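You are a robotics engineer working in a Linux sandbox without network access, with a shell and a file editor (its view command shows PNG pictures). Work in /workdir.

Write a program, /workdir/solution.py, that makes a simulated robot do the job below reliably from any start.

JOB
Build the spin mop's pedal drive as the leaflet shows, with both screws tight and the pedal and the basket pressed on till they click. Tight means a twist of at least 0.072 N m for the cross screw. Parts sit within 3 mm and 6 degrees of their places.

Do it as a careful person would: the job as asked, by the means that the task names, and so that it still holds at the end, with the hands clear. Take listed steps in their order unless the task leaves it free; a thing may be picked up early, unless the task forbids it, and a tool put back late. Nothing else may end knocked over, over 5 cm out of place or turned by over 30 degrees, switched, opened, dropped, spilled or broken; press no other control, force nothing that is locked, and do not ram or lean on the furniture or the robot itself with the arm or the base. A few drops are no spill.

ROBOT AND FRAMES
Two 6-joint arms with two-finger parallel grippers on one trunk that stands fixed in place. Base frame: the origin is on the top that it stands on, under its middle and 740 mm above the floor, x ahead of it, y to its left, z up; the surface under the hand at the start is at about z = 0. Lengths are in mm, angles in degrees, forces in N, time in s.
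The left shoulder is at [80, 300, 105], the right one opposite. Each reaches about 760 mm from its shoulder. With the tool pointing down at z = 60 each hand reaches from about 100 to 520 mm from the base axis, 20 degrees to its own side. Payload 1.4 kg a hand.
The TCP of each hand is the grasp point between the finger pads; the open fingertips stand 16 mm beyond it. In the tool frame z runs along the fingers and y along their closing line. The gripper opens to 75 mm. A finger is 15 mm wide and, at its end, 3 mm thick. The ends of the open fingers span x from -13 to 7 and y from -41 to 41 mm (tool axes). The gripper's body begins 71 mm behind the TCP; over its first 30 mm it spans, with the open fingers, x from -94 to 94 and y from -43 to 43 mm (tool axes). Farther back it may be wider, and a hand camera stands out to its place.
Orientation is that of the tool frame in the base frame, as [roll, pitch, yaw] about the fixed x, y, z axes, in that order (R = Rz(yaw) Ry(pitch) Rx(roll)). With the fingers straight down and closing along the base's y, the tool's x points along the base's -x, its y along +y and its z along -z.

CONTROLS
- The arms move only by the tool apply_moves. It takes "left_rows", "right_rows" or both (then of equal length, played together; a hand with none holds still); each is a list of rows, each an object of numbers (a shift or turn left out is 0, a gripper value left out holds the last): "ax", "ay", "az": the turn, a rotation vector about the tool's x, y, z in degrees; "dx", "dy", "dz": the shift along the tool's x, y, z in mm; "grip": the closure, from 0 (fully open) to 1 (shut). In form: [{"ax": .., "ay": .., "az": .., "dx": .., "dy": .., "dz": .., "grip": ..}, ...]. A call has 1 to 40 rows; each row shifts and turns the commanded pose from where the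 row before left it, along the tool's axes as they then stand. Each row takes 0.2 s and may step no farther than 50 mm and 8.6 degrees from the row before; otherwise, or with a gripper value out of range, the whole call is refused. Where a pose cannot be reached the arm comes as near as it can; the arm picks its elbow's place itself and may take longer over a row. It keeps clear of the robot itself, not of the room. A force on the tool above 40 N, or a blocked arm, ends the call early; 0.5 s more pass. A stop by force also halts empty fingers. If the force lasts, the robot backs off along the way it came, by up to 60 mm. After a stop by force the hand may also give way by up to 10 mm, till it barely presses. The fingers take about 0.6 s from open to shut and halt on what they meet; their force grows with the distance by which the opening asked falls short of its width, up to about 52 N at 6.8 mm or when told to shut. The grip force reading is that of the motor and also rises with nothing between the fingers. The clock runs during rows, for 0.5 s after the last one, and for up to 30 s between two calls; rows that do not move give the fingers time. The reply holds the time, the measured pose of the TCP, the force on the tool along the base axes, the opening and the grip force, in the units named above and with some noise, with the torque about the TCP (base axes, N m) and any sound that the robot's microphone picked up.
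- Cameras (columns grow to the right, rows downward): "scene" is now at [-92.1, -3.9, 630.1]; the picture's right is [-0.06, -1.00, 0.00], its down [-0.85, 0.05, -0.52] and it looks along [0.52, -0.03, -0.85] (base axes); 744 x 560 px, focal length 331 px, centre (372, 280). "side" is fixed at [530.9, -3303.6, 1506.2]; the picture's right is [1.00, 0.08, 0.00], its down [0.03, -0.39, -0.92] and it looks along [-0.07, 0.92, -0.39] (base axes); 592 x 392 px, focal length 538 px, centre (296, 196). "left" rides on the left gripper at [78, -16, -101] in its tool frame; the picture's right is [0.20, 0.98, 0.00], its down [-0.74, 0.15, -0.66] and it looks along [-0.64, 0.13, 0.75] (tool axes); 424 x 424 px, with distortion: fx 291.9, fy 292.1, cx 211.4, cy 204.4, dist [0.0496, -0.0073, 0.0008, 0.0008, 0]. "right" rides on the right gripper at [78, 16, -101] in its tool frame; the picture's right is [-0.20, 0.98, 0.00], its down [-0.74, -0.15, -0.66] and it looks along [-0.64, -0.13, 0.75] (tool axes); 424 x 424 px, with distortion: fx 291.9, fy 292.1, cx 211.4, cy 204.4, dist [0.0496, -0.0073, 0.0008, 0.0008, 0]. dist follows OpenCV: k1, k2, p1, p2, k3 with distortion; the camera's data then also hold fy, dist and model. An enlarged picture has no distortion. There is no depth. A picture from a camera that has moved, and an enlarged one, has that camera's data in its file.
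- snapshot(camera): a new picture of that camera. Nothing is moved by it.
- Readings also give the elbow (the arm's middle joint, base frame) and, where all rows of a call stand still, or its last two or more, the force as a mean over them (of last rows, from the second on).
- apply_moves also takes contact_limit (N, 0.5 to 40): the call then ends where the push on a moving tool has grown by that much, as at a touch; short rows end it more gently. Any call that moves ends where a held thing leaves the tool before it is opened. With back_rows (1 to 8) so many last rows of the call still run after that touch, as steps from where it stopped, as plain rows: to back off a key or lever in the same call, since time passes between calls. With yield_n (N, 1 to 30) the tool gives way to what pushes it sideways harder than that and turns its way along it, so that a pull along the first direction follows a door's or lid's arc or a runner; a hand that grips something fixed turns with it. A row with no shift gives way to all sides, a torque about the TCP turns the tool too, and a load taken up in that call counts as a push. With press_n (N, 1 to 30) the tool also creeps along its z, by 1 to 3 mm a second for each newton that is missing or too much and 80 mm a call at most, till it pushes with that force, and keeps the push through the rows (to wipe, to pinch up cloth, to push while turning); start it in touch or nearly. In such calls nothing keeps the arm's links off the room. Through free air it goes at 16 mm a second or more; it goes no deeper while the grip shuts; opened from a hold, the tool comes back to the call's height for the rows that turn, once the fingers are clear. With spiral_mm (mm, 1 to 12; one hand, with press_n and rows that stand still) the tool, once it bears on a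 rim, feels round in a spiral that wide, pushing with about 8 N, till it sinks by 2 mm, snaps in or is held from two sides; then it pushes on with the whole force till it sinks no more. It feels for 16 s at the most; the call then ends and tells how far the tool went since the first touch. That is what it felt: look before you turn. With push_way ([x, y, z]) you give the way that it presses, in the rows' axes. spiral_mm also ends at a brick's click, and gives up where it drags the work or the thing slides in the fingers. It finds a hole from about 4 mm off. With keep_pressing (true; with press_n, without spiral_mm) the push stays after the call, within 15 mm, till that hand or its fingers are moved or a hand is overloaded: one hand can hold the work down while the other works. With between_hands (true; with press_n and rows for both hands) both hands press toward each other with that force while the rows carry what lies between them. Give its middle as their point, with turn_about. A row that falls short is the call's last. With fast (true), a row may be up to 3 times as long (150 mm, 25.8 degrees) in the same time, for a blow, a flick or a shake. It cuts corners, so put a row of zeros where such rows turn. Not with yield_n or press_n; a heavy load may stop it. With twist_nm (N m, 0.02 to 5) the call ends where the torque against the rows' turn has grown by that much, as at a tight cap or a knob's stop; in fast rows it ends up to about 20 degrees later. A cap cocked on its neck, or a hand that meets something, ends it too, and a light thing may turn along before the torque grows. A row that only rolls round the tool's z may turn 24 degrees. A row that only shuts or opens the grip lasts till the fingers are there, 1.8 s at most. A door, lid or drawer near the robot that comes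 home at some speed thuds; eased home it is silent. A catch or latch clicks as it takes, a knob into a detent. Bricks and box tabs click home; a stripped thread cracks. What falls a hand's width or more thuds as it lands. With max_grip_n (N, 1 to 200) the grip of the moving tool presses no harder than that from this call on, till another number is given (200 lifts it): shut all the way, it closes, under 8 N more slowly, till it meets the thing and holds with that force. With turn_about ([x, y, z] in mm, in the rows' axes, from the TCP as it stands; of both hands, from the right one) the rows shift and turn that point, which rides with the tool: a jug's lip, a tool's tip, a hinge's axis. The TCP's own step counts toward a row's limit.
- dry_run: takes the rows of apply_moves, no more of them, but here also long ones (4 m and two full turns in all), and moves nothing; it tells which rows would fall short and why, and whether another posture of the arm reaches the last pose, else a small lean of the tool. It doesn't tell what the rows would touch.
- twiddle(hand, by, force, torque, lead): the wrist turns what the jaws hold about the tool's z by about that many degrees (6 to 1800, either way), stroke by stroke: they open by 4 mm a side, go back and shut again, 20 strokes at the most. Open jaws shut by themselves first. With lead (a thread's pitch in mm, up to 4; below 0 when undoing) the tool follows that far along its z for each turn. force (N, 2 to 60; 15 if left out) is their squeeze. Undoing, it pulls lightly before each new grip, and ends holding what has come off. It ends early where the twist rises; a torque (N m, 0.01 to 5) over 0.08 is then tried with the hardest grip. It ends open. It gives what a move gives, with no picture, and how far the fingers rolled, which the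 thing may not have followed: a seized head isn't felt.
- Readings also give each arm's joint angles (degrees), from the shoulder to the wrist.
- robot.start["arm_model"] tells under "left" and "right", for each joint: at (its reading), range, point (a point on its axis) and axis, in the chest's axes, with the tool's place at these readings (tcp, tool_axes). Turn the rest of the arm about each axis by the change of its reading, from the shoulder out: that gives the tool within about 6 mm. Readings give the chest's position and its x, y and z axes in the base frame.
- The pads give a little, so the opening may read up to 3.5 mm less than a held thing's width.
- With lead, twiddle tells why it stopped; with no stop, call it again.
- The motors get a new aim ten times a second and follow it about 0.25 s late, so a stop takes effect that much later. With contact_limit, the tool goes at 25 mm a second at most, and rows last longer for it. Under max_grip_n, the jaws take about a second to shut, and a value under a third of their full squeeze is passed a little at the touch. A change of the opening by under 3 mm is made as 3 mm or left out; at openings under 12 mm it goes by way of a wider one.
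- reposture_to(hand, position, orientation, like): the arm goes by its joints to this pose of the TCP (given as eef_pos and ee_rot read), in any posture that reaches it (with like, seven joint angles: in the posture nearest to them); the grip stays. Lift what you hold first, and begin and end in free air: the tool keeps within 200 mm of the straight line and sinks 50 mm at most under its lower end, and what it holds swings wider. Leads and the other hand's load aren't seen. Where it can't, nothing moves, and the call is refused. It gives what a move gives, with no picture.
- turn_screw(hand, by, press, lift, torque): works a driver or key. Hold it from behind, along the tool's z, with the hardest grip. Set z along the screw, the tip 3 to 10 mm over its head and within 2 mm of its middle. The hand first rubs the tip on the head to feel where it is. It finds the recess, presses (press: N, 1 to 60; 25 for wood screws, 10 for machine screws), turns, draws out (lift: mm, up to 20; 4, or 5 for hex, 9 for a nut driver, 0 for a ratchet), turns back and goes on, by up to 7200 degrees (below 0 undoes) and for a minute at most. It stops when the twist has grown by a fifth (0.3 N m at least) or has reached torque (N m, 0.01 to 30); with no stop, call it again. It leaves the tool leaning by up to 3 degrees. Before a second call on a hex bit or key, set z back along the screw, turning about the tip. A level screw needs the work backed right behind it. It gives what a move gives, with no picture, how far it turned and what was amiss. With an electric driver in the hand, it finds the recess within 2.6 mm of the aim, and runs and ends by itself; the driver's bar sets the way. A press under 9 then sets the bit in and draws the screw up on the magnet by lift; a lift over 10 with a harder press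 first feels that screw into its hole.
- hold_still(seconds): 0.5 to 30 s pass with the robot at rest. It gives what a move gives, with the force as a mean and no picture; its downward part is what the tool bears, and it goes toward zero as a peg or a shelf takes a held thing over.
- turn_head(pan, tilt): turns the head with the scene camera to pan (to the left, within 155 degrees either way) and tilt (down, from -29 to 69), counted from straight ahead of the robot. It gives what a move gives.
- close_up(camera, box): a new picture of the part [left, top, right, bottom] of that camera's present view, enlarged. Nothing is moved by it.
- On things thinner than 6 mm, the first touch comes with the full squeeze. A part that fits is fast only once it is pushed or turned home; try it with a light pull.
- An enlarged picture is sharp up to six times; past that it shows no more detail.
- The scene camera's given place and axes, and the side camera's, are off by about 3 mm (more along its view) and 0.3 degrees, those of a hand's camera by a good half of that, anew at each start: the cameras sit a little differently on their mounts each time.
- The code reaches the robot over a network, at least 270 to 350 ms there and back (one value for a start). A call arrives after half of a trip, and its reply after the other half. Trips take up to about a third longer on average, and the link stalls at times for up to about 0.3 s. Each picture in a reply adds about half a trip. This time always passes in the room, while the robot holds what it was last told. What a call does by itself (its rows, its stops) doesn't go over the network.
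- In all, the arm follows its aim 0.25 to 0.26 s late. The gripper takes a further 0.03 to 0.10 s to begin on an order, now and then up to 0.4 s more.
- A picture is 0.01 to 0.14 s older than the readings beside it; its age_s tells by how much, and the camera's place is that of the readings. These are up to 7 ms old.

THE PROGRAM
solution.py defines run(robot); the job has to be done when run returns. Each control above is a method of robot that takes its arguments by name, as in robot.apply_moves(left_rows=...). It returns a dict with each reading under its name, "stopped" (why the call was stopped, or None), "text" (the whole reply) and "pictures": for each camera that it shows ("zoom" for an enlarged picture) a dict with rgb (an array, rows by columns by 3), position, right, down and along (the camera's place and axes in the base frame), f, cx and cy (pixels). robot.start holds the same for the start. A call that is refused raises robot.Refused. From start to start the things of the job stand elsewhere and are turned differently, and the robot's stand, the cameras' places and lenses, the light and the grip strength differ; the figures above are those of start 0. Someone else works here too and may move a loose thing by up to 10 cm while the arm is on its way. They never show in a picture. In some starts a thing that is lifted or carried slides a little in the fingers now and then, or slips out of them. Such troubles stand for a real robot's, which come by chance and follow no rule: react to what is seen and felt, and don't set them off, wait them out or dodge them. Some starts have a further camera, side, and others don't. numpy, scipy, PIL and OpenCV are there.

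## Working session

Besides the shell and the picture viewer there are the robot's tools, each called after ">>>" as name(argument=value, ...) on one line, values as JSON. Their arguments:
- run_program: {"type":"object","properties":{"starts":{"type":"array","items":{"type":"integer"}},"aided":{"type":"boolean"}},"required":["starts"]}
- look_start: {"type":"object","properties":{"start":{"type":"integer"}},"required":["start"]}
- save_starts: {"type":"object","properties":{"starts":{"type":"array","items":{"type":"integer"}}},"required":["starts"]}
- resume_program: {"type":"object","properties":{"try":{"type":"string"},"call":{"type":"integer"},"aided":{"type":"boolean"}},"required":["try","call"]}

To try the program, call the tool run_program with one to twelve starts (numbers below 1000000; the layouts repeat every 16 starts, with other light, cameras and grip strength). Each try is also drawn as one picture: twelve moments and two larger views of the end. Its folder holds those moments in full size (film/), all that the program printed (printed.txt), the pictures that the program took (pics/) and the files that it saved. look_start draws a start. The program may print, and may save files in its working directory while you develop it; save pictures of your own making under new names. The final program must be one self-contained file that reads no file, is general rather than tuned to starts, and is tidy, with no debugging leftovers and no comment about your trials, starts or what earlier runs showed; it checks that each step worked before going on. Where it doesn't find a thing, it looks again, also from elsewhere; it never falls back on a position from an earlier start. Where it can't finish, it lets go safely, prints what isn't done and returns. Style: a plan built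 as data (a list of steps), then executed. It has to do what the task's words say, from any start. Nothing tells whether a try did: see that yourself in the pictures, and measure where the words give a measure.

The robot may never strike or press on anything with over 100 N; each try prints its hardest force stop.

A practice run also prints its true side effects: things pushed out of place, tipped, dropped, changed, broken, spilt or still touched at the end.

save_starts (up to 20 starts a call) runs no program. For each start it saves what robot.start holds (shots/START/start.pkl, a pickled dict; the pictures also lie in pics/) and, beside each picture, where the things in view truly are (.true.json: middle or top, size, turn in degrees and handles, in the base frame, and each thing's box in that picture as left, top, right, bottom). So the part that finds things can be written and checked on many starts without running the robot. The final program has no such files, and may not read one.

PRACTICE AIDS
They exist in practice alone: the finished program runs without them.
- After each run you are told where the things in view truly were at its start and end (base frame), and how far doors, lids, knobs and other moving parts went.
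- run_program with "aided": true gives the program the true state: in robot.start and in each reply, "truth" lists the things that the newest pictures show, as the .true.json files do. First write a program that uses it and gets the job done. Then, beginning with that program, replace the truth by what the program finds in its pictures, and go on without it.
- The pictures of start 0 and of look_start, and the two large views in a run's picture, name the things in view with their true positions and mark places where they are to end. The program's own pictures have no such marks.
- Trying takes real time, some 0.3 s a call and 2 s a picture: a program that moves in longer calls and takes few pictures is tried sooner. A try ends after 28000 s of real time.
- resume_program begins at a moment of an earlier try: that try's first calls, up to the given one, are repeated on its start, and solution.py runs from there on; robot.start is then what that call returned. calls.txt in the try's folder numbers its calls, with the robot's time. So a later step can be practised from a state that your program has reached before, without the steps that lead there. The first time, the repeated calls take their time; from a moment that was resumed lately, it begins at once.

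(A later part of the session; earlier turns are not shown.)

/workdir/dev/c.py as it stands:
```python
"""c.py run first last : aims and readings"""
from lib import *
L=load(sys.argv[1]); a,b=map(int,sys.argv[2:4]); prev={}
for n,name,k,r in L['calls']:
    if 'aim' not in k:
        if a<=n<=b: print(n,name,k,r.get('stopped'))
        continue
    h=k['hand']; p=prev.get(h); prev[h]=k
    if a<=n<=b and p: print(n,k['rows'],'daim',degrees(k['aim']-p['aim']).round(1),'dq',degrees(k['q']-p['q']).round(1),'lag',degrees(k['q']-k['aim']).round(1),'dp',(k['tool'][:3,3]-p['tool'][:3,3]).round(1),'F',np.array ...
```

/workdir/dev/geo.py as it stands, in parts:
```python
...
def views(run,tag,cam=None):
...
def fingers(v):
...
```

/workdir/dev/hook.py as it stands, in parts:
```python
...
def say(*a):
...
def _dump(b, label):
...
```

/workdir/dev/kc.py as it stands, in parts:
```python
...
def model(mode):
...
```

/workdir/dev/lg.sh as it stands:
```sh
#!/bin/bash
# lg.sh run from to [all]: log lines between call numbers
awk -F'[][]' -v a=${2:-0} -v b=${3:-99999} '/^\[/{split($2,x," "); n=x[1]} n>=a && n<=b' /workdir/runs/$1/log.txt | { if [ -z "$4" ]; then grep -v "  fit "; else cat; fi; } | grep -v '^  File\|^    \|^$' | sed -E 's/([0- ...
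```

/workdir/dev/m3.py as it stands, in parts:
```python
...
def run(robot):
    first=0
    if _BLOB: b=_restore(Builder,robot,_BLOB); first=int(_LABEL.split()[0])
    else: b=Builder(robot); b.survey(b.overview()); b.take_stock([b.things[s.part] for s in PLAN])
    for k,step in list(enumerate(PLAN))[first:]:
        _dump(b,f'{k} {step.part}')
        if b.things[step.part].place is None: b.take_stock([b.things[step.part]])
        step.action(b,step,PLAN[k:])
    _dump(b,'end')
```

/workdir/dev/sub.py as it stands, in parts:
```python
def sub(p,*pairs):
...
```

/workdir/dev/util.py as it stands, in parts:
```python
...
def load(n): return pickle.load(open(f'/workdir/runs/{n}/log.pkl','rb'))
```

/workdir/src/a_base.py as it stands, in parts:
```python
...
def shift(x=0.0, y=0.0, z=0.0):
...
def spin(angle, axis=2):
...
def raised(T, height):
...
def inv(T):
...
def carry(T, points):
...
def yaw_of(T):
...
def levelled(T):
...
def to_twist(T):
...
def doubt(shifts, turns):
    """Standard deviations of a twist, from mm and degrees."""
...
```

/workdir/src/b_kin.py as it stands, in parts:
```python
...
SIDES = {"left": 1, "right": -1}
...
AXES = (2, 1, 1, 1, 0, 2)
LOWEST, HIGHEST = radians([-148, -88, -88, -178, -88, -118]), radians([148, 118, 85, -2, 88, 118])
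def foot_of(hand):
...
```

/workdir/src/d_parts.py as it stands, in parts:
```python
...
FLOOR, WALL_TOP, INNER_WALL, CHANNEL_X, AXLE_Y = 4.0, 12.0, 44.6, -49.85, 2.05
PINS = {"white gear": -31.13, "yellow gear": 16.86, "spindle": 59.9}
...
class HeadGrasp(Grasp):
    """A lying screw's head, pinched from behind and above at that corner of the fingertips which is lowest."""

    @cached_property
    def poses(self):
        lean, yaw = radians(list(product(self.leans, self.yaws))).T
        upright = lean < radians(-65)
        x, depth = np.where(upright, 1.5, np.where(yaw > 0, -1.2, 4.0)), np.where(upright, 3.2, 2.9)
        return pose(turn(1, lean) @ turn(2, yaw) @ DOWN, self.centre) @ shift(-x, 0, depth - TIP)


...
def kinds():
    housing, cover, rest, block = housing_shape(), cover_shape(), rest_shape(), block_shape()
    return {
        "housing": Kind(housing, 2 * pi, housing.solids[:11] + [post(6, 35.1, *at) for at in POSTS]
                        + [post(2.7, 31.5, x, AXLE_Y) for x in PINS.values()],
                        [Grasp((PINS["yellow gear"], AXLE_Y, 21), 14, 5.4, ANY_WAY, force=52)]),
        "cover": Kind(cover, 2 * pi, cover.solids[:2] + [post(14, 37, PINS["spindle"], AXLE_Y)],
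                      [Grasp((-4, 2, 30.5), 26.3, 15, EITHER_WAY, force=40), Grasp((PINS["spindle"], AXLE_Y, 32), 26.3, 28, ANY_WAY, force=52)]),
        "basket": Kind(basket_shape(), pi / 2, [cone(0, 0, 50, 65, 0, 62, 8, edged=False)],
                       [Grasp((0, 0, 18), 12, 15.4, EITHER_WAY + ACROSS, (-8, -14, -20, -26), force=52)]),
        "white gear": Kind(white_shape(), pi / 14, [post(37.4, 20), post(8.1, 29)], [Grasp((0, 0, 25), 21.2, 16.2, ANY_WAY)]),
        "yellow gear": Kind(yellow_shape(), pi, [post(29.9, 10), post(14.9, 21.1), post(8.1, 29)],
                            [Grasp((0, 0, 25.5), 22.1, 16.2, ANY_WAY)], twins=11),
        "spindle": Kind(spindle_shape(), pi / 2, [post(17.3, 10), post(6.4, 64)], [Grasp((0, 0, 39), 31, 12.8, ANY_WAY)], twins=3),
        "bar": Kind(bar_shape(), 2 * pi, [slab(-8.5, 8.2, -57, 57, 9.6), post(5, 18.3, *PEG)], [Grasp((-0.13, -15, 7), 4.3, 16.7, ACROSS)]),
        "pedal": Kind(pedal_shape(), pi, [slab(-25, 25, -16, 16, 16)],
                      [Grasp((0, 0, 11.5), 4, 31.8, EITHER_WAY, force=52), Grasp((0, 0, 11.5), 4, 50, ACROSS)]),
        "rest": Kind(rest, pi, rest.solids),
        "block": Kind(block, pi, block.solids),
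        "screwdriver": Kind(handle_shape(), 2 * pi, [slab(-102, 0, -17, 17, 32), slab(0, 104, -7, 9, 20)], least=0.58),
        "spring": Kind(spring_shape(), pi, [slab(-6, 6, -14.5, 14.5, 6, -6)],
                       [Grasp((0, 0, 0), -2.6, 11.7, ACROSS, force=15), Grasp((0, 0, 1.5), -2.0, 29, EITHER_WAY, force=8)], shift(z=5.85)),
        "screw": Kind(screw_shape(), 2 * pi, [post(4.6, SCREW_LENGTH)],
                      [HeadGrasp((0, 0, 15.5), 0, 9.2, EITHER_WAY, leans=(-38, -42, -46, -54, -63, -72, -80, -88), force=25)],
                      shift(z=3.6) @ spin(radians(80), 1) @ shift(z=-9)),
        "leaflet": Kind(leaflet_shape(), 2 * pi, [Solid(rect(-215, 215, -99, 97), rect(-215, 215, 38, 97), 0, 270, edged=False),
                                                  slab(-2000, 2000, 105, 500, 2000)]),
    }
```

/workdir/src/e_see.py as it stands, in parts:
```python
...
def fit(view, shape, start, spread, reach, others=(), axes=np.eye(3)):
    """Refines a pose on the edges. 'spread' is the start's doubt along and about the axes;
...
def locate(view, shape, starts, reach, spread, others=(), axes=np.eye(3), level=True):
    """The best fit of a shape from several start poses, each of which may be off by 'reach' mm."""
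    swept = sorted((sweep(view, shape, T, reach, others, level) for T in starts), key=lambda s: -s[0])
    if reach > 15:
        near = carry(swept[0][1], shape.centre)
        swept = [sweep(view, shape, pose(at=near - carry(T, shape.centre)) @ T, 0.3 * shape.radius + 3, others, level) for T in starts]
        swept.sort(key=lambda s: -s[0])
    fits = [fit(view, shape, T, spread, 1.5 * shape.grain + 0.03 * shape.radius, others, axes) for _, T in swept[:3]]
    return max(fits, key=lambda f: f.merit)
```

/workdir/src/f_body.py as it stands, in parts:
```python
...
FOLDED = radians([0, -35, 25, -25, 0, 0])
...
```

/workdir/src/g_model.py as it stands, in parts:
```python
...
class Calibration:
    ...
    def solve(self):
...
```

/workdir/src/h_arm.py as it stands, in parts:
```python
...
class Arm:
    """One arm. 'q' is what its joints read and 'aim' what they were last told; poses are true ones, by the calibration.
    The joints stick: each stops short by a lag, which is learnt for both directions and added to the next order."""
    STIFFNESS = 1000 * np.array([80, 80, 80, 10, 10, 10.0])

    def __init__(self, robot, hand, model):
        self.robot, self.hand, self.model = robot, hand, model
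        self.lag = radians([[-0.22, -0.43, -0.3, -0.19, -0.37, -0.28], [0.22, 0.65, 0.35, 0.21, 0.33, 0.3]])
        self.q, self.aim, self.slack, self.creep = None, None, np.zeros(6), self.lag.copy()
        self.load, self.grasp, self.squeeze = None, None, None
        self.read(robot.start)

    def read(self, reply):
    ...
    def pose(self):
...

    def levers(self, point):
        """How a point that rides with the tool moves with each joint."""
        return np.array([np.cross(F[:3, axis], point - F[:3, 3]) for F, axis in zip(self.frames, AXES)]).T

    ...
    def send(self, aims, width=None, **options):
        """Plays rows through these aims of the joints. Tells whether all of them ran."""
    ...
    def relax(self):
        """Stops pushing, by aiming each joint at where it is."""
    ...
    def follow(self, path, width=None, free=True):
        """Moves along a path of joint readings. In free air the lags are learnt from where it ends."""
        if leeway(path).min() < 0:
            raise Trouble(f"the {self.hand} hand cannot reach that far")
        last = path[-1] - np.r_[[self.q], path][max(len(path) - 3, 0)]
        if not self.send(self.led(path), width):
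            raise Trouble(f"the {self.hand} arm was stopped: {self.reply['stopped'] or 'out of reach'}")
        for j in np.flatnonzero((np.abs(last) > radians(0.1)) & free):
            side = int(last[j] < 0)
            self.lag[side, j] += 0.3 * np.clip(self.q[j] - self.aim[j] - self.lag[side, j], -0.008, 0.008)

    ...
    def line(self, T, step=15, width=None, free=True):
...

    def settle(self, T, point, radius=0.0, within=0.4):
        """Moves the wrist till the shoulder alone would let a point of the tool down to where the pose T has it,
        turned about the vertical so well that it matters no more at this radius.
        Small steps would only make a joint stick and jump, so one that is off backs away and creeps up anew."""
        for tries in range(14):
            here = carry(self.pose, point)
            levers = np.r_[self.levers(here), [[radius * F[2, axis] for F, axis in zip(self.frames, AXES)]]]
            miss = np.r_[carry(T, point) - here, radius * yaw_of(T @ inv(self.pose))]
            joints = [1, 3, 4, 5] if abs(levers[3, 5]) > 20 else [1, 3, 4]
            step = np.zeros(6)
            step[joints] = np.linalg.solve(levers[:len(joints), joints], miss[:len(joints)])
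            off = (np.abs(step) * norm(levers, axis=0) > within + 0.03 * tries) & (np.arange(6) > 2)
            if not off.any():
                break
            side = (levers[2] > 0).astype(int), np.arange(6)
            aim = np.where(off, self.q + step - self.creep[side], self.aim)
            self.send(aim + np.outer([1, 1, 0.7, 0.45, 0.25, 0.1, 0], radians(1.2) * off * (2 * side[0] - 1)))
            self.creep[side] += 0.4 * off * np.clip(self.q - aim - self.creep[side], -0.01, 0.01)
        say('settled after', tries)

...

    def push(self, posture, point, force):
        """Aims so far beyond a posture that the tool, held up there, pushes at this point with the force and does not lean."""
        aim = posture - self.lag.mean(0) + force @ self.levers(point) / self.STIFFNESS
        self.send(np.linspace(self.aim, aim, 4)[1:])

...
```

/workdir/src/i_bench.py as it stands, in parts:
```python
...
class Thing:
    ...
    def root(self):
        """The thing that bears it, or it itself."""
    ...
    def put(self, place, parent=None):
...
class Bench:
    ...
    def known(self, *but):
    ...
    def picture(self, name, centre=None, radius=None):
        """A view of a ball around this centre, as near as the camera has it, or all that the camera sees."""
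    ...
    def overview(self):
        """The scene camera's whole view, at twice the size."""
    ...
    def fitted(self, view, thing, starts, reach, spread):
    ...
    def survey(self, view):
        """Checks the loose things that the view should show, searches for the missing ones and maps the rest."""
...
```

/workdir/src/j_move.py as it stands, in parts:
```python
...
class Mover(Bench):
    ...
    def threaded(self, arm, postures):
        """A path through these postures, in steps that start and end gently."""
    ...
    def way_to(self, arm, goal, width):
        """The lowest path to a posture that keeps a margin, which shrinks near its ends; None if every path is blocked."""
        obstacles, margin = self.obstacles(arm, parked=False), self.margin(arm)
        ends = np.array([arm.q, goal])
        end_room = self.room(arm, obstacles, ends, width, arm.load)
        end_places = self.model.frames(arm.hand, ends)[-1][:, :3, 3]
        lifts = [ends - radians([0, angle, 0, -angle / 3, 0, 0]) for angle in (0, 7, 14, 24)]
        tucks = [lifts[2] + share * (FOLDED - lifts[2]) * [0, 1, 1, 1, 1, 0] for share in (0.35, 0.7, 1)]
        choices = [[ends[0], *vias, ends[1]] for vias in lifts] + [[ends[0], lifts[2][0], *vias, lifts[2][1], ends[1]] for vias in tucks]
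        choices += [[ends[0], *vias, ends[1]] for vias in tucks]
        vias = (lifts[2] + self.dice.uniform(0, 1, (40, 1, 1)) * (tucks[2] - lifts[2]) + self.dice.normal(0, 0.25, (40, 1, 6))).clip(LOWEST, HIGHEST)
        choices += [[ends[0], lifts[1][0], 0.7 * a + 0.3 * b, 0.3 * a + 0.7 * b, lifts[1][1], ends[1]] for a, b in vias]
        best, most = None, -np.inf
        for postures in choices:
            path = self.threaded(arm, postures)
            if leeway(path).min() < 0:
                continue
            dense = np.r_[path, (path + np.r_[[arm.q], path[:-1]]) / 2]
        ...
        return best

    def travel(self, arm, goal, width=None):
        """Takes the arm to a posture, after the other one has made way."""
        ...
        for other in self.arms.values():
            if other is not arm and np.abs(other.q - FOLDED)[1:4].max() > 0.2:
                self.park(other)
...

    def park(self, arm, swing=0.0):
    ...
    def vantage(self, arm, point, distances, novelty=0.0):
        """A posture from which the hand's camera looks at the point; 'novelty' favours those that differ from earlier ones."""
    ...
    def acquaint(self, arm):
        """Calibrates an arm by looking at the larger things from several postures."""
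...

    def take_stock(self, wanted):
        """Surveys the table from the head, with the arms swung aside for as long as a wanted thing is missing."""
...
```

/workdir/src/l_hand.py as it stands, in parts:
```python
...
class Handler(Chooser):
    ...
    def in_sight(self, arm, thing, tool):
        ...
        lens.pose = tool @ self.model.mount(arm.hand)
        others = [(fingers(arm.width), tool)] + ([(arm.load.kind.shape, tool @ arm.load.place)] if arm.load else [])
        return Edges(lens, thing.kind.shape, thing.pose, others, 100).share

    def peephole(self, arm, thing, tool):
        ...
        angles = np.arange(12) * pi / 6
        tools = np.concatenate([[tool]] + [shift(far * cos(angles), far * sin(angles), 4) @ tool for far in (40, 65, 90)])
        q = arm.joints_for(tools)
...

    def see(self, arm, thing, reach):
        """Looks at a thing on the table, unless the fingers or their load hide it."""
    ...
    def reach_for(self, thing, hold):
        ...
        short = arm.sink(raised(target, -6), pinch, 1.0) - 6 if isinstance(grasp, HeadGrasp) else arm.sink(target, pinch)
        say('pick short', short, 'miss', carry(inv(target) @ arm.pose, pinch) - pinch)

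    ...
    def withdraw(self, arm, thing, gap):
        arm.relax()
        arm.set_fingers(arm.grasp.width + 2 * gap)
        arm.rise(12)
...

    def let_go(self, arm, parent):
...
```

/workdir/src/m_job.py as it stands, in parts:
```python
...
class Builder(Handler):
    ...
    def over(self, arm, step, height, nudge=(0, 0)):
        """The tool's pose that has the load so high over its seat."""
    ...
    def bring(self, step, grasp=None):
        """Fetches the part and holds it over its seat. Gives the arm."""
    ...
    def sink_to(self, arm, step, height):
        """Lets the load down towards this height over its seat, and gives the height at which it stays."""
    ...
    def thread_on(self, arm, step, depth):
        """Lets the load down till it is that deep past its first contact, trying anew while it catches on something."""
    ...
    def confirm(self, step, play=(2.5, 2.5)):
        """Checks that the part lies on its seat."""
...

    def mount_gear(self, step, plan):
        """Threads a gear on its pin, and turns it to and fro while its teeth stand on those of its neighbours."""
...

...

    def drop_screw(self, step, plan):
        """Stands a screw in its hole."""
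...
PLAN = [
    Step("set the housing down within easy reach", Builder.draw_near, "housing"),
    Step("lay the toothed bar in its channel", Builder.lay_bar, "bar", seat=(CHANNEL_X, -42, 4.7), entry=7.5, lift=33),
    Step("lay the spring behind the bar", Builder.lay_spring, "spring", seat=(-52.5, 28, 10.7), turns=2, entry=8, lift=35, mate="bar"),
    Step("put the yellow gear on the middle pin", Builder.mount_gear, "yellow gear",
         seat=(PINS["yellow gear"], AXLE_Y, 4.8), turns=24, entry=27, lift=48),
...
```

View /workdir/pics/a.png

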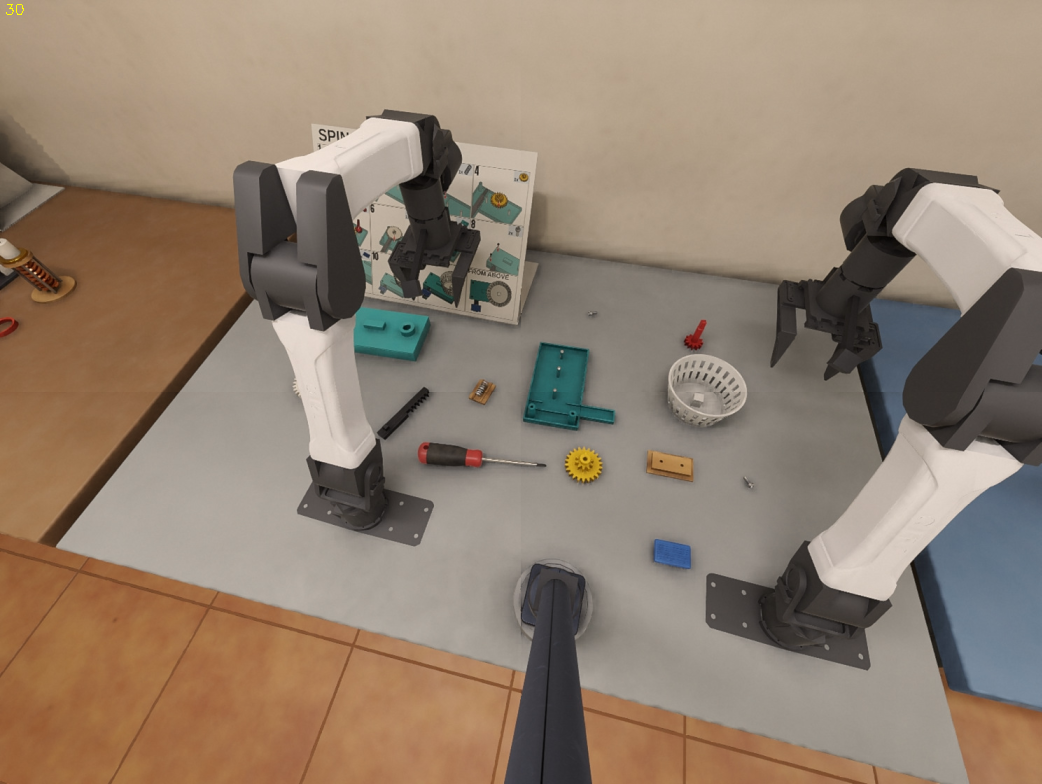

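```bash
cd /workdir && python - <<'E'
import sys; sys.path.insert(0,'dev')
from sub import sub
def between(p,a,b,new):
    p='src/'+p; s=open(p).read(); i=s.index(a); j=s.index(b,i) if b else len(s); open(p,'w').write(s[:i]+new+s[j:])
open('dev/sub.py','a').write('''
def between(p,a,b,new):
    p='/workdir/'+(p if '/' in p else 'src/'+p); s=open(p).read(); i=s.index(a); j=s.index(b,i) if b else len(s); open(p,'w').write(s[:i]+new+s[j:])
''')
between('h_arm.py','    def settle(','    def push(','''    def trimmed(self, T, point, radius):
        """The posture, reached by shoulder and wrist alone, that has a point of the tool where the pose T has it and is
        turned alike about the vertical; and how far each joint's share of the way moves things within this radius."""
        q = self.q.copy()
        for _ in range(3):
            frames = self.model.frames(self.hand, q, self.slack)
            here = carry(frames[-1], point)
            levers = np.r_[self.levers(here, frames), [[radius * F[2, axis] for F, axis in zip(frames, AXES)]]]
            miss = np.r_[carry(T, point) - here, radius * yaw_of(T @ inv(frames[-1]))]
            joints = [1, 3, 4, 5] if abs(levers[3, 5]) > 20 else [1, 3, 4]
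            q[joints] += np.linalg.solve(levers[:len(joints), joints], miss[:len(joints)])
        return q, np.abs(q - self.q) * norm(levers, axis=0)

    def settle(self, T, point, radius=0.0, within=0.5):
        """Moves the wrist till the shoulder alone would let a point of the tool down to where the pose T has it.
        Small steps would only make a joint stick and jump, so one that is off backs away and creeps up anew."""
        for tries in range(14):
            self.goal, misses = self.trimmed(T, point, radius)
            off = (misses > within + 0.03 * tries) & (np.arange(6) > 2)
            if not off.any():
                break
            side = (self.levers(carry(self.pose, point))[2] > 0).astype(int), np.arange(6)
            aim = np.where(off, self.goal - self.creep[side], self.q - self.lag.mean(0))
            self.send(aim + np.outer([1, 1, 0.7, 0.45, 0.25, 0.1, 0], radians(1.2) * off * (2 * side[0] - 1)))
            self.creep[side] += 0.3 * off * np.clip(self.q - aim - self.creep[side], -0.01, 0.01)
        say('settled after', tries)

    def sink(self, T, point, patience=1.5):
        """Lets a point of the tool down by the shoulder alone, to the height that the pose T has it at, or till the
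        shoulder has fallen behind by 'patience' degrees. Gives how far it has stayed above that height."""
        behind, shoulder = 0.0, self.q[1] - self.lag[0, 1] - radians(0.2)
        for _ in range(60):
            here = carry(self.pose, point)
            above, lever = here[2] - carry(T, point)[2], -self.levers(here)[2, 1]
            if above < 0.8 or behind > radians(patience):
                break
            step = np.clip(0.7 * above / lever, radians(0.25), radians(0.6 + 100 / lever))
            aim = self.goal + np.clip(0.5 * (self.goal - self.q), -0.003, 0.003) - self.lag.mean(0)
            aim[1] = shoulder = shoulder + step
            if not self.send(aim[None]):
                break
            moved = (here[2] - carry(self.pose, point)[2]) / lever
            behind = 0.0 if moved > 0.6 * step else behind + step - moved
        return carry(self.pose, point)[2] - carry(T, point)[2]

''')
sub('h_arm.py','''    def levers(self, point):
        """How a point that rides with the tool moves with each joint."""
        return np.array([np.cross(F[:3, axis], point - F[:3, 3]) for F, axis in zip(self.frames, AXES)]).T''','''    def levers(self, point, frames=None):
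        """How a point that rides with the tool moves with each joint."""
        return np.array([np.cross(F[:3, axis], point - F[:3, 3]) for F, axis in zip(frames or self.frames, AXES)]).T''',
"        last = path[-1] - np.r_[[self.q], path][max(len(path) - 3, 0)]\n","        self.goal, last = path[-1], path[-1] - np.r_[[self.q], path][max(len(path) - 3, 0)]\n",
"self.q, self.aim, self.slack, self.creep = None, None, np","self.q, self.aim, self.goal, self.slack, self.creep = None, None, None, np",
"""'q' is what its joints read and 'aim' what they were last told; poses are true ones, by the calibration.
    The joints stick""","""'q' is what its joints read, 'goal' what they should and 'aim' what they were last told; poses are
    true ones, by the calibration. The joints stick""")
sub('d_parts.py',"np.where(yaw > 0, -1.2, 4.0)","np.where(yaw > 0, 2.5, 0.5)","at that corner of the fingertips which is lowest","by the very ends of the fingers","-88), force=25)","-88), force=45)")
sub('e_see.py',"""    fits = [fit(view, shape, T, spread, 1.5 * shape.grain + 0.03 * shape.radius, others, axes) for _, T in swept[:3]]
    return max(fits, key=lambda f: f.merit)
""","""    fits = [fit(view, shape, T, spread, 1.5 * shape.grain + 0.03 * shape.radius, others, axes) for T in [starts[0]] + [T for _, T in swept[:3]]]
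    return max(fits, key=lambda f: f.merit * min(1, 0.5 + f.share / 0.3) + 0.02 * (f is fits[0]))
""")
sub('l_hand.py',"""        others = [(fingers(arm.width), tool)] + ([(arm.load.kind.shape, tool @ arm.load.place)] if arm.load else [])
        return""","""        others = [(fingers(arm.width), tool)] + ([(arm.load.kind.shape, tool @ arm.load.place)] if arm.load else [])
        others += [(rider.kind.shape, rider.pose) for rider in self.known(thing) if rider.root is thing]
        return""","for far in (40, 65, 90)","for far in (40, 80, 120, 160)","/ 600)]","/ 1000)]",
"        say('pick short'","        arm.relax()\n        say('pick short'")
sub('j_move.py',"            path = self.threaded(arm, postures)\n","            path = self.threaded(arm, [ends[0], *np.clip(postures[1:-1], LOWEST + 0.03, HIGHEST - 0.03), ends[1]])\n",
"vias = (lifts[2] + self.dice.uniform(0, 1, (40, 1, 1)) * (tucks[2] - lifts[2]) + self.dice.normal(0, 0.25, (40, 1, 6))).clip(LOWEST, HIGHEST)","vias = lifts[2] + self.dice.uniform(0, 1, (40, 1, 1)) * (tucks[2] - lifts[2]) + self.dice.normal(0, 0.25, (40, 1, 6))")
between('j_move.py','    def take_stock(',None,'''    def views(self):
        """Ever more views of the table: from the head with the arms swung aside, and then from the hands."""
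        for swing in (0, -65, 50):
            for arm in self.arms.values():
                with suppress(Trouble):
                    self.park(arm, radians(swing) * SIDES[arm.hand])
            yield self.overview()
        for (far, bearing), arm in product(((260, 35), (420, 25), (420, -10), (230, -20), (400, -40), (190, 75), (200, -70)), self.arms.values()):
            with suppress(Trouble):
                point = carry(foot_of(arm.hand) @ spin(radians(bearing) * SIDES[arm.hand]), far * X)
                self.travel(arm, self.vantage(arm, point, (280, 340)), 0)
                yield self.picture(arm.hand)

    def take_stock(self, wanted):
        """Surveys the table for as long as a wanted thing is missing."""
        for view in self.views():
            self.survey(view)
            if all(thing.root.place is not None for thing in wanted):
                return
''')
sub('j_move.py',"if other is not arm and np.abs(other.q - FOLDED)[1:4].max() > 0.2:","if other is not arm and np.abs(other.q - FOLDED)[:4].max() > 0.2:")
between('m_job.py','    def mount_gear(','    def drop_screw(','''    def jiggle(self, arm, step, pivot, angles, home):
        """Lets the threaded load down, turning it to and fro about its pivot (by degrees) till it is as low as 'home'."""
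        height = self.sink_to(arm, step, -3)
        for angle in radians(angles):
            if height < home:
                break
            about = pose(at=carry(arm.load.pose, pivot))
            arm.line(raised(about @ spin(angle) @ inv(about) @ arm.pose, -2.5), 12, free=False)
            height = self.sink_to(arm, step, -3)

    def mount_gear(self, step, plan):
        """Threads a gear on its pin, and turns it while its teeth stand on those of its neighbours."""
        arm = self.bring(step)
        self.thread_on(arm, step, 3)
        arm.line(self.over(arm, step, 6), 2.5, free=False)
        self.jiggle(arm, step, np.zeros(3), [7, -14, 25, -36, 45, -50], 3)
        self.let_go(arm, self.things["housing"])
        self.confirm(step)

    def close_cover(self, step, plan):
        """Lets the cover down over the spindle and its collars over the posts."""
        arm = self.bring(step)
        self.thread_on(arm, step, 3)
        arm.line(self.over(arm, step, 7), 2.5, free=False)
        _dump(self, '6 cover low')
        self.jiggle(arm, step, (PINS["spindle"], AXLE_Y, 0), [1.5, -3, 4, -5, 6, -7], 1.5)
        self.let_go(arm, self.things["housing"])
        self.confirm_cover(step)

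    def confirm_cover(self, step):
        """From now on it is the cover that shows where the assembly is; the housing must be seen right under it."""
        cover, housing = self.things["cover"], self.things["housing"]
        cover.kind.lie = shift(*step.seat)
        cover.put(levelled(cover.pose) @ cover.kind.lie)
        housing.put(inv(cover.kind.lie), cover)
        arm = self.arms[self.working]
        self.travel(arm, self.vantage(arm, carry(housing.pose, [-50, -40, 10]), (200, 260)))
        view = self.picture(arm.hand, housing.middle, 120)
        fits = [self.fitted(view, thing, [thing.pose], 5, doubt(2, 2)) for thing in (housing, cover)]
        say('cover on housing', to_twist(inv(fits[0].pose) @ fits[1].pose) * [1, 1, 1, 57.3, 57.3, 57.3])
        self.see(arm, cover, 6)

''')
sub('dev/m3.py',"b.survey(b.overview()); b.take_stock([b.things[s.part] for s in PLAN])","b.take_stock([b.things[s.part] for s in PLAN]); [b.acquaint(a) for a in b.arms.values()]")
E
python dev/build.py m3.py
```

```text
(no output)
```

>>> run_program(starts=[16,22,23,30], aided=true)

```text
start 16: the program ran to its end; ended at 605 s after 396 calls; force stops 1, the hardest at 40 N; side effects: none; picture: runs/027_start16/film.png
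truly, at the start (base frame, mm): gear housing middle [406.0, -62.0, 18.0], turned -104.0 degrees; toothed bar middle [83.0, 128.0, 10.0], turned 140.0 degrees; return spring middle [401.0, 127.0, 12.0], turned 106.0 degrees; yellow gear middle [336.0, -227.0, 15.0], turned -73.0 degrees; red spindle middle [394.0, -335.0, 32.0], turned -108.0 degrees; white gear middle [275.0, 192.0, 15.0], turned 54.0 degrees; gear cover middle [410.0, 322.0, 19.0], turned 103.0 degrees; spin basket middle [543.0, -256.0, 31.0], turned 88.0 degrees; pedal middle [361.0, -454.0, 8.0], turned -17.0 degrees; screw block middle [249.0, -336.0, 6.0], turned -90.0 degrees; spring rest middle [401.0, 126.0, 5.0], turned -74.0 degrees; leaflet middle [615.0, 150.0, 133.0], turned -90.0 degrees; cross screwdriver middle [200.0, -60.0, 15.0], turned -121.0 degrees
truly, at the end (base frame, mm): gear housing middle [344.0, -75.0, 18.0], turned 68.0 degrees; toothed bar middle [340.0, -127.0, 15.0], turned 69.0 degrees; red spindle middle [337.0, -8.0, 37.0], turned -46.0 degrees; gear cover middle [317.0, -64.0, 32.0], turned 69.0 degrees; cross screw middle [181.0, -196.0, 3.0], turned -71.0 degrees; spin basket middle [543.0, -256.0, 31.0], turned 88.0 degrees; pedal middle [361.0, -454.0, 8.0], turned -17.0 degrees; cross screwdriver middle [200.0, -60.0, 15.0], turned -121.0 degrees; screw block middle [249.0, -336.0, 6.0], turned -90.0 degrees; spring rest middle [401.0, 127.0, 5.0], turned -74.0 degrees; leaflet middle [615.0, 150.0, 133.0], turned -90.0 degrees
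<run_path>.Trouble: the right arm was stopped: out of reach

start 22: the program ran to its end; ended at 273 s after 208 calls; force stops 0; side effects: none; picture: runs/027_start22/film.png
truly, at the start (base frame, mm): gear housing middle [352.0, -212.0, 18.0], turned -111.0 degrees; toothed bar middle [316.0, -6.0, 10.0], turned 42.0 degrees; return spring middle [421.0, -4.0, 12.0], turned 79.0 degrees; yellow gear middle [70.0, -436.0, 15.0], turned 136.0 degrees; red spindle middle [584.0, -381.0, 32.0], turned -43.0 degrees; white gear middle [160.0, 74.0, 15.0], turned 80.0 degrees; gear cover middle [370.0, 179.0, 19.0], turned 86.0 degrees; spin basket middle [341.0, -558.0, 31.0], turned -66.0 degrees; pedal middle [599.0, -289.0, 8.0], turned 104.0 degrees; screw block middle [220.0, -473.0, 6.0], turned -90.0 degrees; cross screwdriver middle [176.0, -185.0, 15.0], turned -74.0 degrees; spring rest middle [421.0, -5.0, 5.0], turned -101.0 degrees; leaflet middle [589.0, 11.0, 133.0], turned -90.0 degrees
truly, at the end (base frame, mm): gear housing middle [352.0, -212.0, 18.0], turned -111.0 degrees; toothed bar middle [278.0, -38.0, 10.0], turned -60.0 degrees; return spring middle [421.0, -4.0, 12.0], turned 79.0 degrees; yellow gear middle [70.0, -436.0, 15.0], turned 136.0 degrees; white gear middle [160.0, 74.0, 15.0], turned 80.0 degrees; gear cover middle [370.0, 179.0, 19.0], turned 86.0 degrees; spin basket middle [341.0, -558.0, 31.0], turned -66.0 degrees; cross screwdriver middle [176.0, -185.0, 15.0], turned -74.0 degrees; spring rest middle [421.0, -5.0, 5.0], turned -101.0 degrees; leaflet middle [589.0, 11.0, 133.0], turned -90.0 degrees
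<run_path>.Trouble: no hand can bring the bar to its place

start 23: the program ran to its end; ended at 531 s after 367 calls; force stops 0; side effects: none; picture: runs/027_start23/film.png
truly, at the start (base frame, mm): gear housing middle [406.0, -89.0, 18.0], turned 114.0 degrees; toothed bar middle [137.0, 98.0, 10.0], turned -109.0 degrees; return spring middle [458.0, 86.0, 12.0], turned 121.0 degrees; yellow gear middle [142.0, 6.0, 15.0], turned 127.0 degrees; red spindle middle [202.0, -227.0, 32.0], turned -136.0 degrees; white gear middle [335.0, 225.0, 15.0], turned 175.0 degrees; gear cover middle [280.0, 353.0, 19.0], turned 19.0 degrees; cross screw middle [361.0, -447.0, 3.0], turned -90.0 degrees; spin basket middle [369.0, -341.0, 31.0], turned -95.0 degrees; pedal middle [589.0, -246.0, 8.0], turned 121.0 degrees; screw block middle [258.0, -324.0, 6.0], turned -90.0 degrees; spring rest middle [459.0, 85.0, 5.0], turned -59.0 degrees; leaflet middle [625.0, 162.0, 133.0], turned -90.0 degrees; cross screwdriver middle [238.0, -59.0, 15.0], turned -90.0 degrees
truly, at the end (base frame, mm): gear housing middle [320.0, 60.0, 18.0], turned -90.0 degrees; toothed bar middle [305.0, 109.0, 15.0], turned -90.0 degrees; yellow gear middle [351.0, 42.0, 20.0], turned 105.0 degrees; red spindle middle [351.0, 0.0, 37.0], turned 2.0 degrees; white gear middle [351.0, 91.0, 20.0], turned 164.0 degrees; gear cover middle [349.0, 60.0, 32.0], turned -90.0 degrees; cross screw middle [262.0, -141.0, 3.0], turned 22.0 degrees; spin basket middle [369.0, -341.0, 31.0], turned -95.0 degrees; pedal middle [589.0, -246.0, 8.0], turned 121.0 degrees; cross screwdriver middle [238.0, -59.0, 15.0], turned -90.0 degrees; screw block middle [258.0, -324.0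, 6.0], turned -90.0 degrees; spring rest middle [458.0, 87.0, 5.0], turned -60.0 degrees; leaflet middle [625.0, 162.0, 133.0], turned -90.0 degrees
<run_path>.Lost: the screw 1 is not where it was seen

start 30: the program ran to its end; ended at 286 s after 190 calls; force stops 0; side effects: none; picture: runs/027_start30/film.png
truly, at the start (base frame, mm): gear housing middle [354.0, 35.0, 18.0], turned 3.0 degrees; toothed bar middle [229.0, 306.0, 10.0], turned -112.0 degrees; return spring middle [304.0, 192.0, 12.0], turned 79.0 degrees; yellow gear middle [209.0, -7.0, 15.0], turned -106.0 degrees; red spindle middle [513.0, -169.0, 32.0], turned 100.0 degrees; white gear middle [243.0, 481.0, 15.0], turned 66.0 degrees; gear cover middle [382.0, 422.0, 19.0], turned -86.0 degrees; spin basket middle [373.0, -177.0, 31.0], turned 86.0 degrees; pedal middle [103.0, -150.0, 8.0], turned 93.0 degrees; spring rest middle [304.0, 191.0, 5.0], turned -101.0 degrees; leaflet middle [569.0, 382.0, 133.0], turned -90.0 degrees; screw block middle [243.0, -142.0, 6.0], turned -88.0 degrees; cross screwdriver middle [177.0, 150.0, 15.0], turned -80.0 degrees
truly, at the end (base frame, mm): gear housing middle [301.0, 41.0, 18.0], turned -90.0 degrees; toothed bar middle [286.0, 90.0, 15.0], turned -90.0 degrees; yellow gear middle [134.0, -15.0, 15.0], turned -106.0 degrees; red spindle middle [513.0, -169.0, 32.0], turned 100.0 degrees; white gear middle [243.0, 481.0, 15.0], turned 66.0 degrees; gear cover middle [382.0, 422.0, 19.0], turned -86.0 degrees; spin basket middle [373.0, -177.0, 31.0], turned 86.0 degrees; pedal middle [103.0, -150.0, 8.0], turned 93.0 degrees; cross screwdriver middle [177.0, 150.0, 15.0], turned -80.0 degrees; screw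 block middle [243.0, -142.0, 6.0], turned -88.0 degrees; spring rest middle [304.0, 191.0, 5.0], turned -101.0 degrees
<run_path>.Lost: the yellow gear is not where it was seen
```

```bash
cd /workdir && dev/lg.sh 027_start16 0 | grep -v "settled\|closed\|STATE\|direct" | cut -c1-125; echo; dev/lg.sh 027_start22 | grep "sites\|direct"; dev/lg.sh 027_start23 330 999 all | cut -c1-125
```

```text
[84 128s] sites 215 stay 200.23 best [43.76 43.98 44.01] [([335.0, -45.0], 60)]
[94 148s] pick short 0.42 miss [-0.63 1.25 0.15]
[123 196s] pick short -1.89 miss [ 0.35 -0.21 1.68]
[129 206s] bar right tilt 14.32 q [ 30. 19. 6. -28. -12. -57.]
[132 212s] lined up 7.5 [ 1. -0.1 12.1 -0.2 -0.6 0.4]
[138 218s] sunk 2.0 [-1.6 1.1 -0.2 1.1 1.4 0.1] [-1.5 0.1 4.5]
[146 228s] confirm True [ 0.3 -2.5 0.1 -0.2 -0. 0.2]
[152 236s] spring 0.63 [ 1.33 -0.54 10.81] -57.19
[155 241s] spring 0.65 [ 1.36 -0.59 10.85] -53.17
[160 248s] pick short -0.13 miss [-0.16 -0.51 0.14]
[166 256s] spring left tilt 16.10 q [-60. 31. -13. -34. 6. 31.]
[172 268s] lined up 8 [-0.3 -0.6 12.8 -0.9 0.8 -0. ]
[176 273s] sunk -1 [ 0.8 1. -0.8 0.5 -0.1 -0.1] [-3.1 6.1 -0.1]
[186 286s] confirm True [ 1.4 1.3 -0. 0. -0. -0.4]
[196 303s] pick short -0.19 miss [-0.03 0.01 0.25]
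[202 310s] yellow gear right tilt 16.43 q [ 42. 23. -8. -27. 1. 5.]
[206 318s] lined up 27 [ 0.1 1.3 31. 0.7 0.3 -0. ]
[209 321s] sunk 21 [ 0.3 -0.8 21.7 -0.8 0.4 0. ] [-0.3 0.2 0.1]
[217 331s] sunk -3 [-0.1 -0.9 -0.4 -1.1 0. 0. ] [-2. -3. 4.8]
[224 339s] confirm True [ 0.2 -0. -0. 0. -0.1 0. ]
[235 355s] pick short -0.91 miss [-0.25 -0.31 1.01]
[242 367s] spindle right tilt 16.94 q [ 43. 33. -24. -22. -0. 2.]
[250 383s] lined up 22 [ 0.3 -0.9 27.1 -0.6 -0.6 0.3]
[253 386s] sunk 16 [-0.7 0.3 15.8 0.7 -0.1 0. ] [-3.8 -3.9 -0.2]
[260 394s] sunk -3 [-1. 0.4 0. 1. 0.4 0. ] [-0.7 -1.4 4.6]
[267 402s] confirm True [-0.4 0.2 0. 0. 0. 0.2]
[285 431s] pick short 0.25 miss [ 0.06 -0.06 -0.26]
[291 439s] white gear left tilt 7.69 q [-56. 45. -42. -13. -2. 3.]
[295 447s] lined up 27 [ 1. -0.9 33.9 -0.7 -0.4 -0.1]
[299 451s] sunk 21 [-0.7 0.4 20.4 0.2 1.2 -0.1] [ 0.6 0. -0.2]
[309 463s] sunk -3 [-1.1 0.2 -0.6 0.4 0.8 -0.1] [-0.4 0.8 6.3]
[315 469s] confirm True [-0.4 0.5 0. -0. -0. -0.2]
[325 485s] pick short -2.19 miss [ 1. -0.75 1.77]
[332 497s] cover left tilt 14.93 q [-52. 39. -40. -6. -16. -66.]
[340 515s] lined up 33 [-0.3 -0.1 36.3 -0.1 0.5 0. ]
[342 517s] sunk 27 [ 0.1 1.1 26.8 0.9 0.2 0.1] [-4.2 3.3 -1.5]
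[349 526s] sunk -3 [-0.3 -0.1 0.6 0.9 -0.1 0. ] [-3.5 4.3 3.4]
[355 535s] cover on housing [ 1.55 -0.34 13.69 0.47 1.48 -0.87]
[369 560s] pick short 3.06 miss [ 1.98 0.72 -3.18]
[375 571s] screw 1 right tilt 41.65 q [ 29. -13. 37. -50. 31. 44.]
[381 584s] lined up 8 [ 0.7 -1.3 13. -0.5 -1.1 -0. ]
[386 589s] sunk 3 [ 0.2 0. 1.7 1.3 0. -0.1] [-1.4 0.2 0. ]
[388 591s] reply apply_moves {'stopped': 'stopped in row 1 (right hand): the force on the tool passed its limit at 40 N (the 
[389 592s] reply reposture_to {'stops so far': '1, the hardest at 40 N'}
[390 594s] reply apply_moves {'stops so far': '1, the hardest at 40 N'}
[391 596s] reply apply_moves {'stops so far': '1, the hardest at 40 N'}
[393 596s] confirm True [-1.5 -0.1 -0.1 0. 0. 2.4]
[394 603s] reply apply_moves {'stops so far': '1, the hardest at 40 N'}
[396 605s] reply apply_moves {'right hand out of reach, approached as far as the arm can': "row 2 (row 2: the arm would meet 
[396 605s] Traceback (most recent call last):
<run_path>.Trouble: the right arm was stopped: out of reach
[396 605s] cpu 48.38

[126 159s] sites 43 stay 43.87 best [43.88 43.98 44.95] [([449.0, -400.0], -90)]
[126 159s] bar direct inf relay inf
[153 195s] bar direct inf relay inf
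[182 238s] bar direct inf relay inf
[334 477s] pick short 0.25 miss [-0.13 -0.73 -0.33]
[335 479s] closed 15.4
[337 481s] fit left cover (held) 0.99/0.97 sh0.43 d [-0.3 0.4 -0.2] r [0.6 0. 0. ]
[339 486s] fit left cover (held) 0.98/0.97 sh0.43 d [0.4 0.1 2.6] r [ 0. 0.3 -0.1]
[340 486s] fit left housing 0.99/0.98 sh0.27 d [-1.2 -1.9 -1.8] r [0.3 0.2 0.1]
[341 490s] cover left tilt 8.41 q [-43. 24. -18. -14. -5. -50.]
[345 499s] settled after 3
[345 499s] lined up 33 [ 0.7 0.1 36. 0.2 -0.5 0. ]
[347 501s] sunk 27 [-1.2 -1.5 26.7 -1. 0.7 -0. ] [-5.3 3.7 -3.1]
[348 504s] === STATE 6 cover low
[353 509s] sunk -3 [-0.8 -0.5 -0.4 -1. 0.9 -0.3] [-3.2 2.6 3. ]
[359 519s] fit left housing 0.99/0.99 sh0.26 d [ 0.2 -0.8 -0.6] r [ 0.1 -0.3 0.4]
[359 519s] fit left cover 0.99/0.97 sh0.78 d [-0.6 0.1 -0.1] r [ 0.2 -0.1 0.2]
[359 519s] cover on housing [-0.8 -0.78 13.23 -0.14 0.07 -0.21]
[360 519s] fit left cover 0.99/0.95 sh0.78 d [-0.7 0.2 -0.1] r [ 0.1 -0.1 0.2]
[360 519s] === STATE 7 screw 1
[360 519s] screw 1 direct 10.12 relay 15.30
[363 526s] fit right screw 1 0.07/0.07 sh1.00 d [22.4 4.9 -0.5] r [ 0.6 -0. 1.1]
[364 526s] fit right screw 1 0.45/0.48 sh1.00 d [-27.7 18.3 -3.4] r [ 4.9 -4.3 4. ]
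[364 526s] fit right screw 1 0.62/0.59 sh0.82 d [ 3.2 3.6 -4.7] r [-0.3 0.7 -6.5]
[366 530s] fit right screw 1 0.31/0.29 sh1.00 d [ -3.7 -19.7 -1.9] r [-0.9 -0.6 6.1]
[366 530s] fit right screw 1 0.30/0.31 sh1.00 d [ -0.7 -11.1 4.6] r [2.1 1.1 1.5]
[367 530s] fit right screw 1 0.28/0.23 sh0.97 d [ 0.5 2.6 -1.7] r [ 0.7 2.4 -0. ]
[367 530s] Traceback (most recent call last):
<run_path>.Lost: the screw 1 is not where it was seen
[367 530s] cpu 45.85
```

```bash
cd /workdir/dev && grep "^\[388\|^\[396" ../runs/027_start16/log.txt | cut -c1-600; python c.py 027_start16 384 396 | cut -c1-180; ./lg.sh 027_start16 355 396 all | grep "fit\|direct" | cut -c1-120; python v.py 027_start16 355 371 374 377 392 393
```

```text
[388 591s]   reply apply_moves {'stopped': 'stopped in row 1 (right hand): the force on the tool passed its limit at 40 N (the readings are from after the stop); the commanded pose is now the measured one', 'stops so far': '1, the hardest at 40 N', 'stopped in row 1 (right hand)': 'the force on the tool passed its limit at 40 N (the readings are from after the stop); the commanded pose is now the measured one'}
[396 605s]   reply apply_moves {'right hand out of reach, approached as far as the arm can': "row 2 (row 2: the arm would meet the robot's body; short by 5.0 mm and 1.0 degrees)", 'stops so far': '1, the hardest at 40 N'}
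[396 605s] Traceback (most recent call last):
[396 605s] cpu 48.381555613
384 1 daim [-0.   0.3  0.  -0.  -0.  -0.1] dq [-0.2  0.   0.1 -0.2  0.1  0. ] lag [ 0.1 -0.6  0.  -0.1 -0.2 -0. ] dp [ 0.1  0.1 -0.3] F [0. 1. 2.] w 7.6
385 1 daim [ 0.1  0.3 -0.   0.1 -0.  -0. ] dq [ 0.2  0.2  0.  -0.2 -0.  -0.2] lag [ 0.2 -0.7  0.1 -0.5 -0.2 -0.2] dp [ 0.4  0.4 -0.6] F [-3. -1. -0.] w 7.6
386 1 daim [-0.1  0.3 -0.   0.1  0.   0.1] dq [-0.1  0.5 -0.  -0.1  0.1  0.1] lag [ 0.2 -0.4  0.1 -0.6 -0.  -0.2] dp [-0.2  0.2 -2.2] F [-1.  0.  0.] w 7.6
387 1 daim [ 0.2 -0.5 -0.  -0.6  0.  -0.2] dq [ 0.  -0.   0.  -0.1  0.1 -0.1] lag [ 0.1  0.1  0.1 -0.1 -0.  -0.1] dp [0.1 0.3 0.1] F [-0.  0. -1.] w 7.6
388 1 daim [0. 0. 0. 0. 0. 0.] dq [-0.1 -0.  -0.  -0.8  0.2  0.3] lag [-0.   0.1  0.1 -0.9  0.2  0.2] dp [2.7 1.7 1.4] F [3. 1. 0.] w 13.7
389 reposture_to {'hand': 'right', 'position': [274.4, -110.9, 55.4], 'orientation': [173.5, 40.0, -103.4]} None
390 3 daim [-0.  -3.1  0.  -0.9  0.2  0.2] dq [ 0.1 -2.4 -0.1  0.1  0.1  0.1] lag [0.1 0.7 0.  0.1 0.  0. ] dp [ 1.2  1.  11.8] F [ 1.  1. -2.] w 13.7
391 6 daim [-3.2 -2.6 -2.4  6.7  1.8  3.4] dq [-3.2 -2.9 -1.6  6.1  1.5  3.1] lag [ 0.1  0.4  0.8 -0.5 -0.3 -0.3] dp [ -2.4 -15.1  15.6] F [-1.  1. -2.] w 13.7
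394 20 daim [ 63.6  -5.   15.   28.  -60.8  25.9] dq [ 63.5  -5.5  13.8  28.9 -60.4  26.2] lag [-0.  -0.1 -0.4  0.4  0.1  0.1] dp [-115.6  -67.8  -34.3] F [ 1. -0.  1.] w 19.4
396 7 daim [ -7.1  -4.9   8.6 -13.7  -0.9   9.1] dq [-1.8 -1.7  2.1 -3.  -0.1  2.1] lag [ 5.3  3.  -6.9 11.1  0.9 -6.9] dp [ 4.2 -0.1 -5.8] F [-1.  2.  1.] w 19.4
[355 535s] fit left housing 1.00/0.96 sh0.05 d [-0.2 -1. -0.7] r [ 0.9 -1.3 0.5]
[355 535s] fit left cover 0.99/0.94 sh0.61 d [ 0.8 0. -0.2] r [-0.1 -0.1 -0.3]
[356 535s] fit left cover 0.99/0.93 sh0.61 d [ 0.8 0.3 -0.1] r [-0.2 -0. -0.4]
[356 535s] screw 1 direct 8.32 relay inf
[359 545s] fit right screw 1 0.82/0.77 sh1.00 d [ 0.7 -1.5 0.4] r [ 0.9 0.7 -0.8]
[362 550s] fit right screw 1 0.70/0.75 sh0.93 d [-1.2 -0.2 1.1] r [-0.7 1. -0.4]
[362 550s] fit right screw 1 0.72/0.78 sh0.91 d [-0. -0. -0.] r [ 0.2 0.3 -0.1]
[372 563s] fit right screw 1 (held) 0.69/0.71 sh0.72 d [ 1.1 -0.6 -1.8] r [ 2.5 -0.4 -0. ]
[374 571s] fit right screw 1 (held) 0.70/0.66 sh0.71 d [-0.8 -0.2 1.4] r [ 0.3 1.2 -1. ]
[375 571s] fit right cover 0.93/0.94 sh0.97 d [-0. -1.3 0.2] r [0.1 0.1 0.1]
[377 574s] fit right cover 0.95/0.96 sh0.86 d [-0.7 0.6 -0. ] r [ 0. -0. 0.1]
[392 596s] fit right cover 0.99/0.93 sh0.91 d [-18. -16.2 0.2] r [-0. 0. 9.3]
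[393 596s] fit right screw 1 0.96/0.86 sh0.77 d [ 0.5 -0.2 -0.8] r [-0.2 0.1 5. ]
[393 596s] screw 2 direct 10.14 relay 16.01
[395 603s] fit right screw 2 0.63/0.65 sh1.00 d [ 0.3 -0.1 -2.5] r [ 0.9 -2.1 4. ]
[395 603s] fit right screw 2 0.62/0.64 sh1.00 d [ 0. 0. -0.2] r [-2.2 0.5 0.5]Traceback (most recent call last):
  File "/workdir/dev/v.py", line 19, in <module>
    if a[0]=='r' or not Fs: im=raw(run,n)
                               ~~~^^^^^^^
  File "/workdir/dev/v.py", line 7, in raw
    def raw(run,n): return cv2.imdecode(load(run)['pics'][n],1) if 'pics' in load(run) else np.array(Image.open(f'/workdir/runs/{run}/pics/{mapped(run,n)}').convert('RGB'))
                                        ~~~~~~~~~~~~~~~~~^^^
KeyError: 371
```

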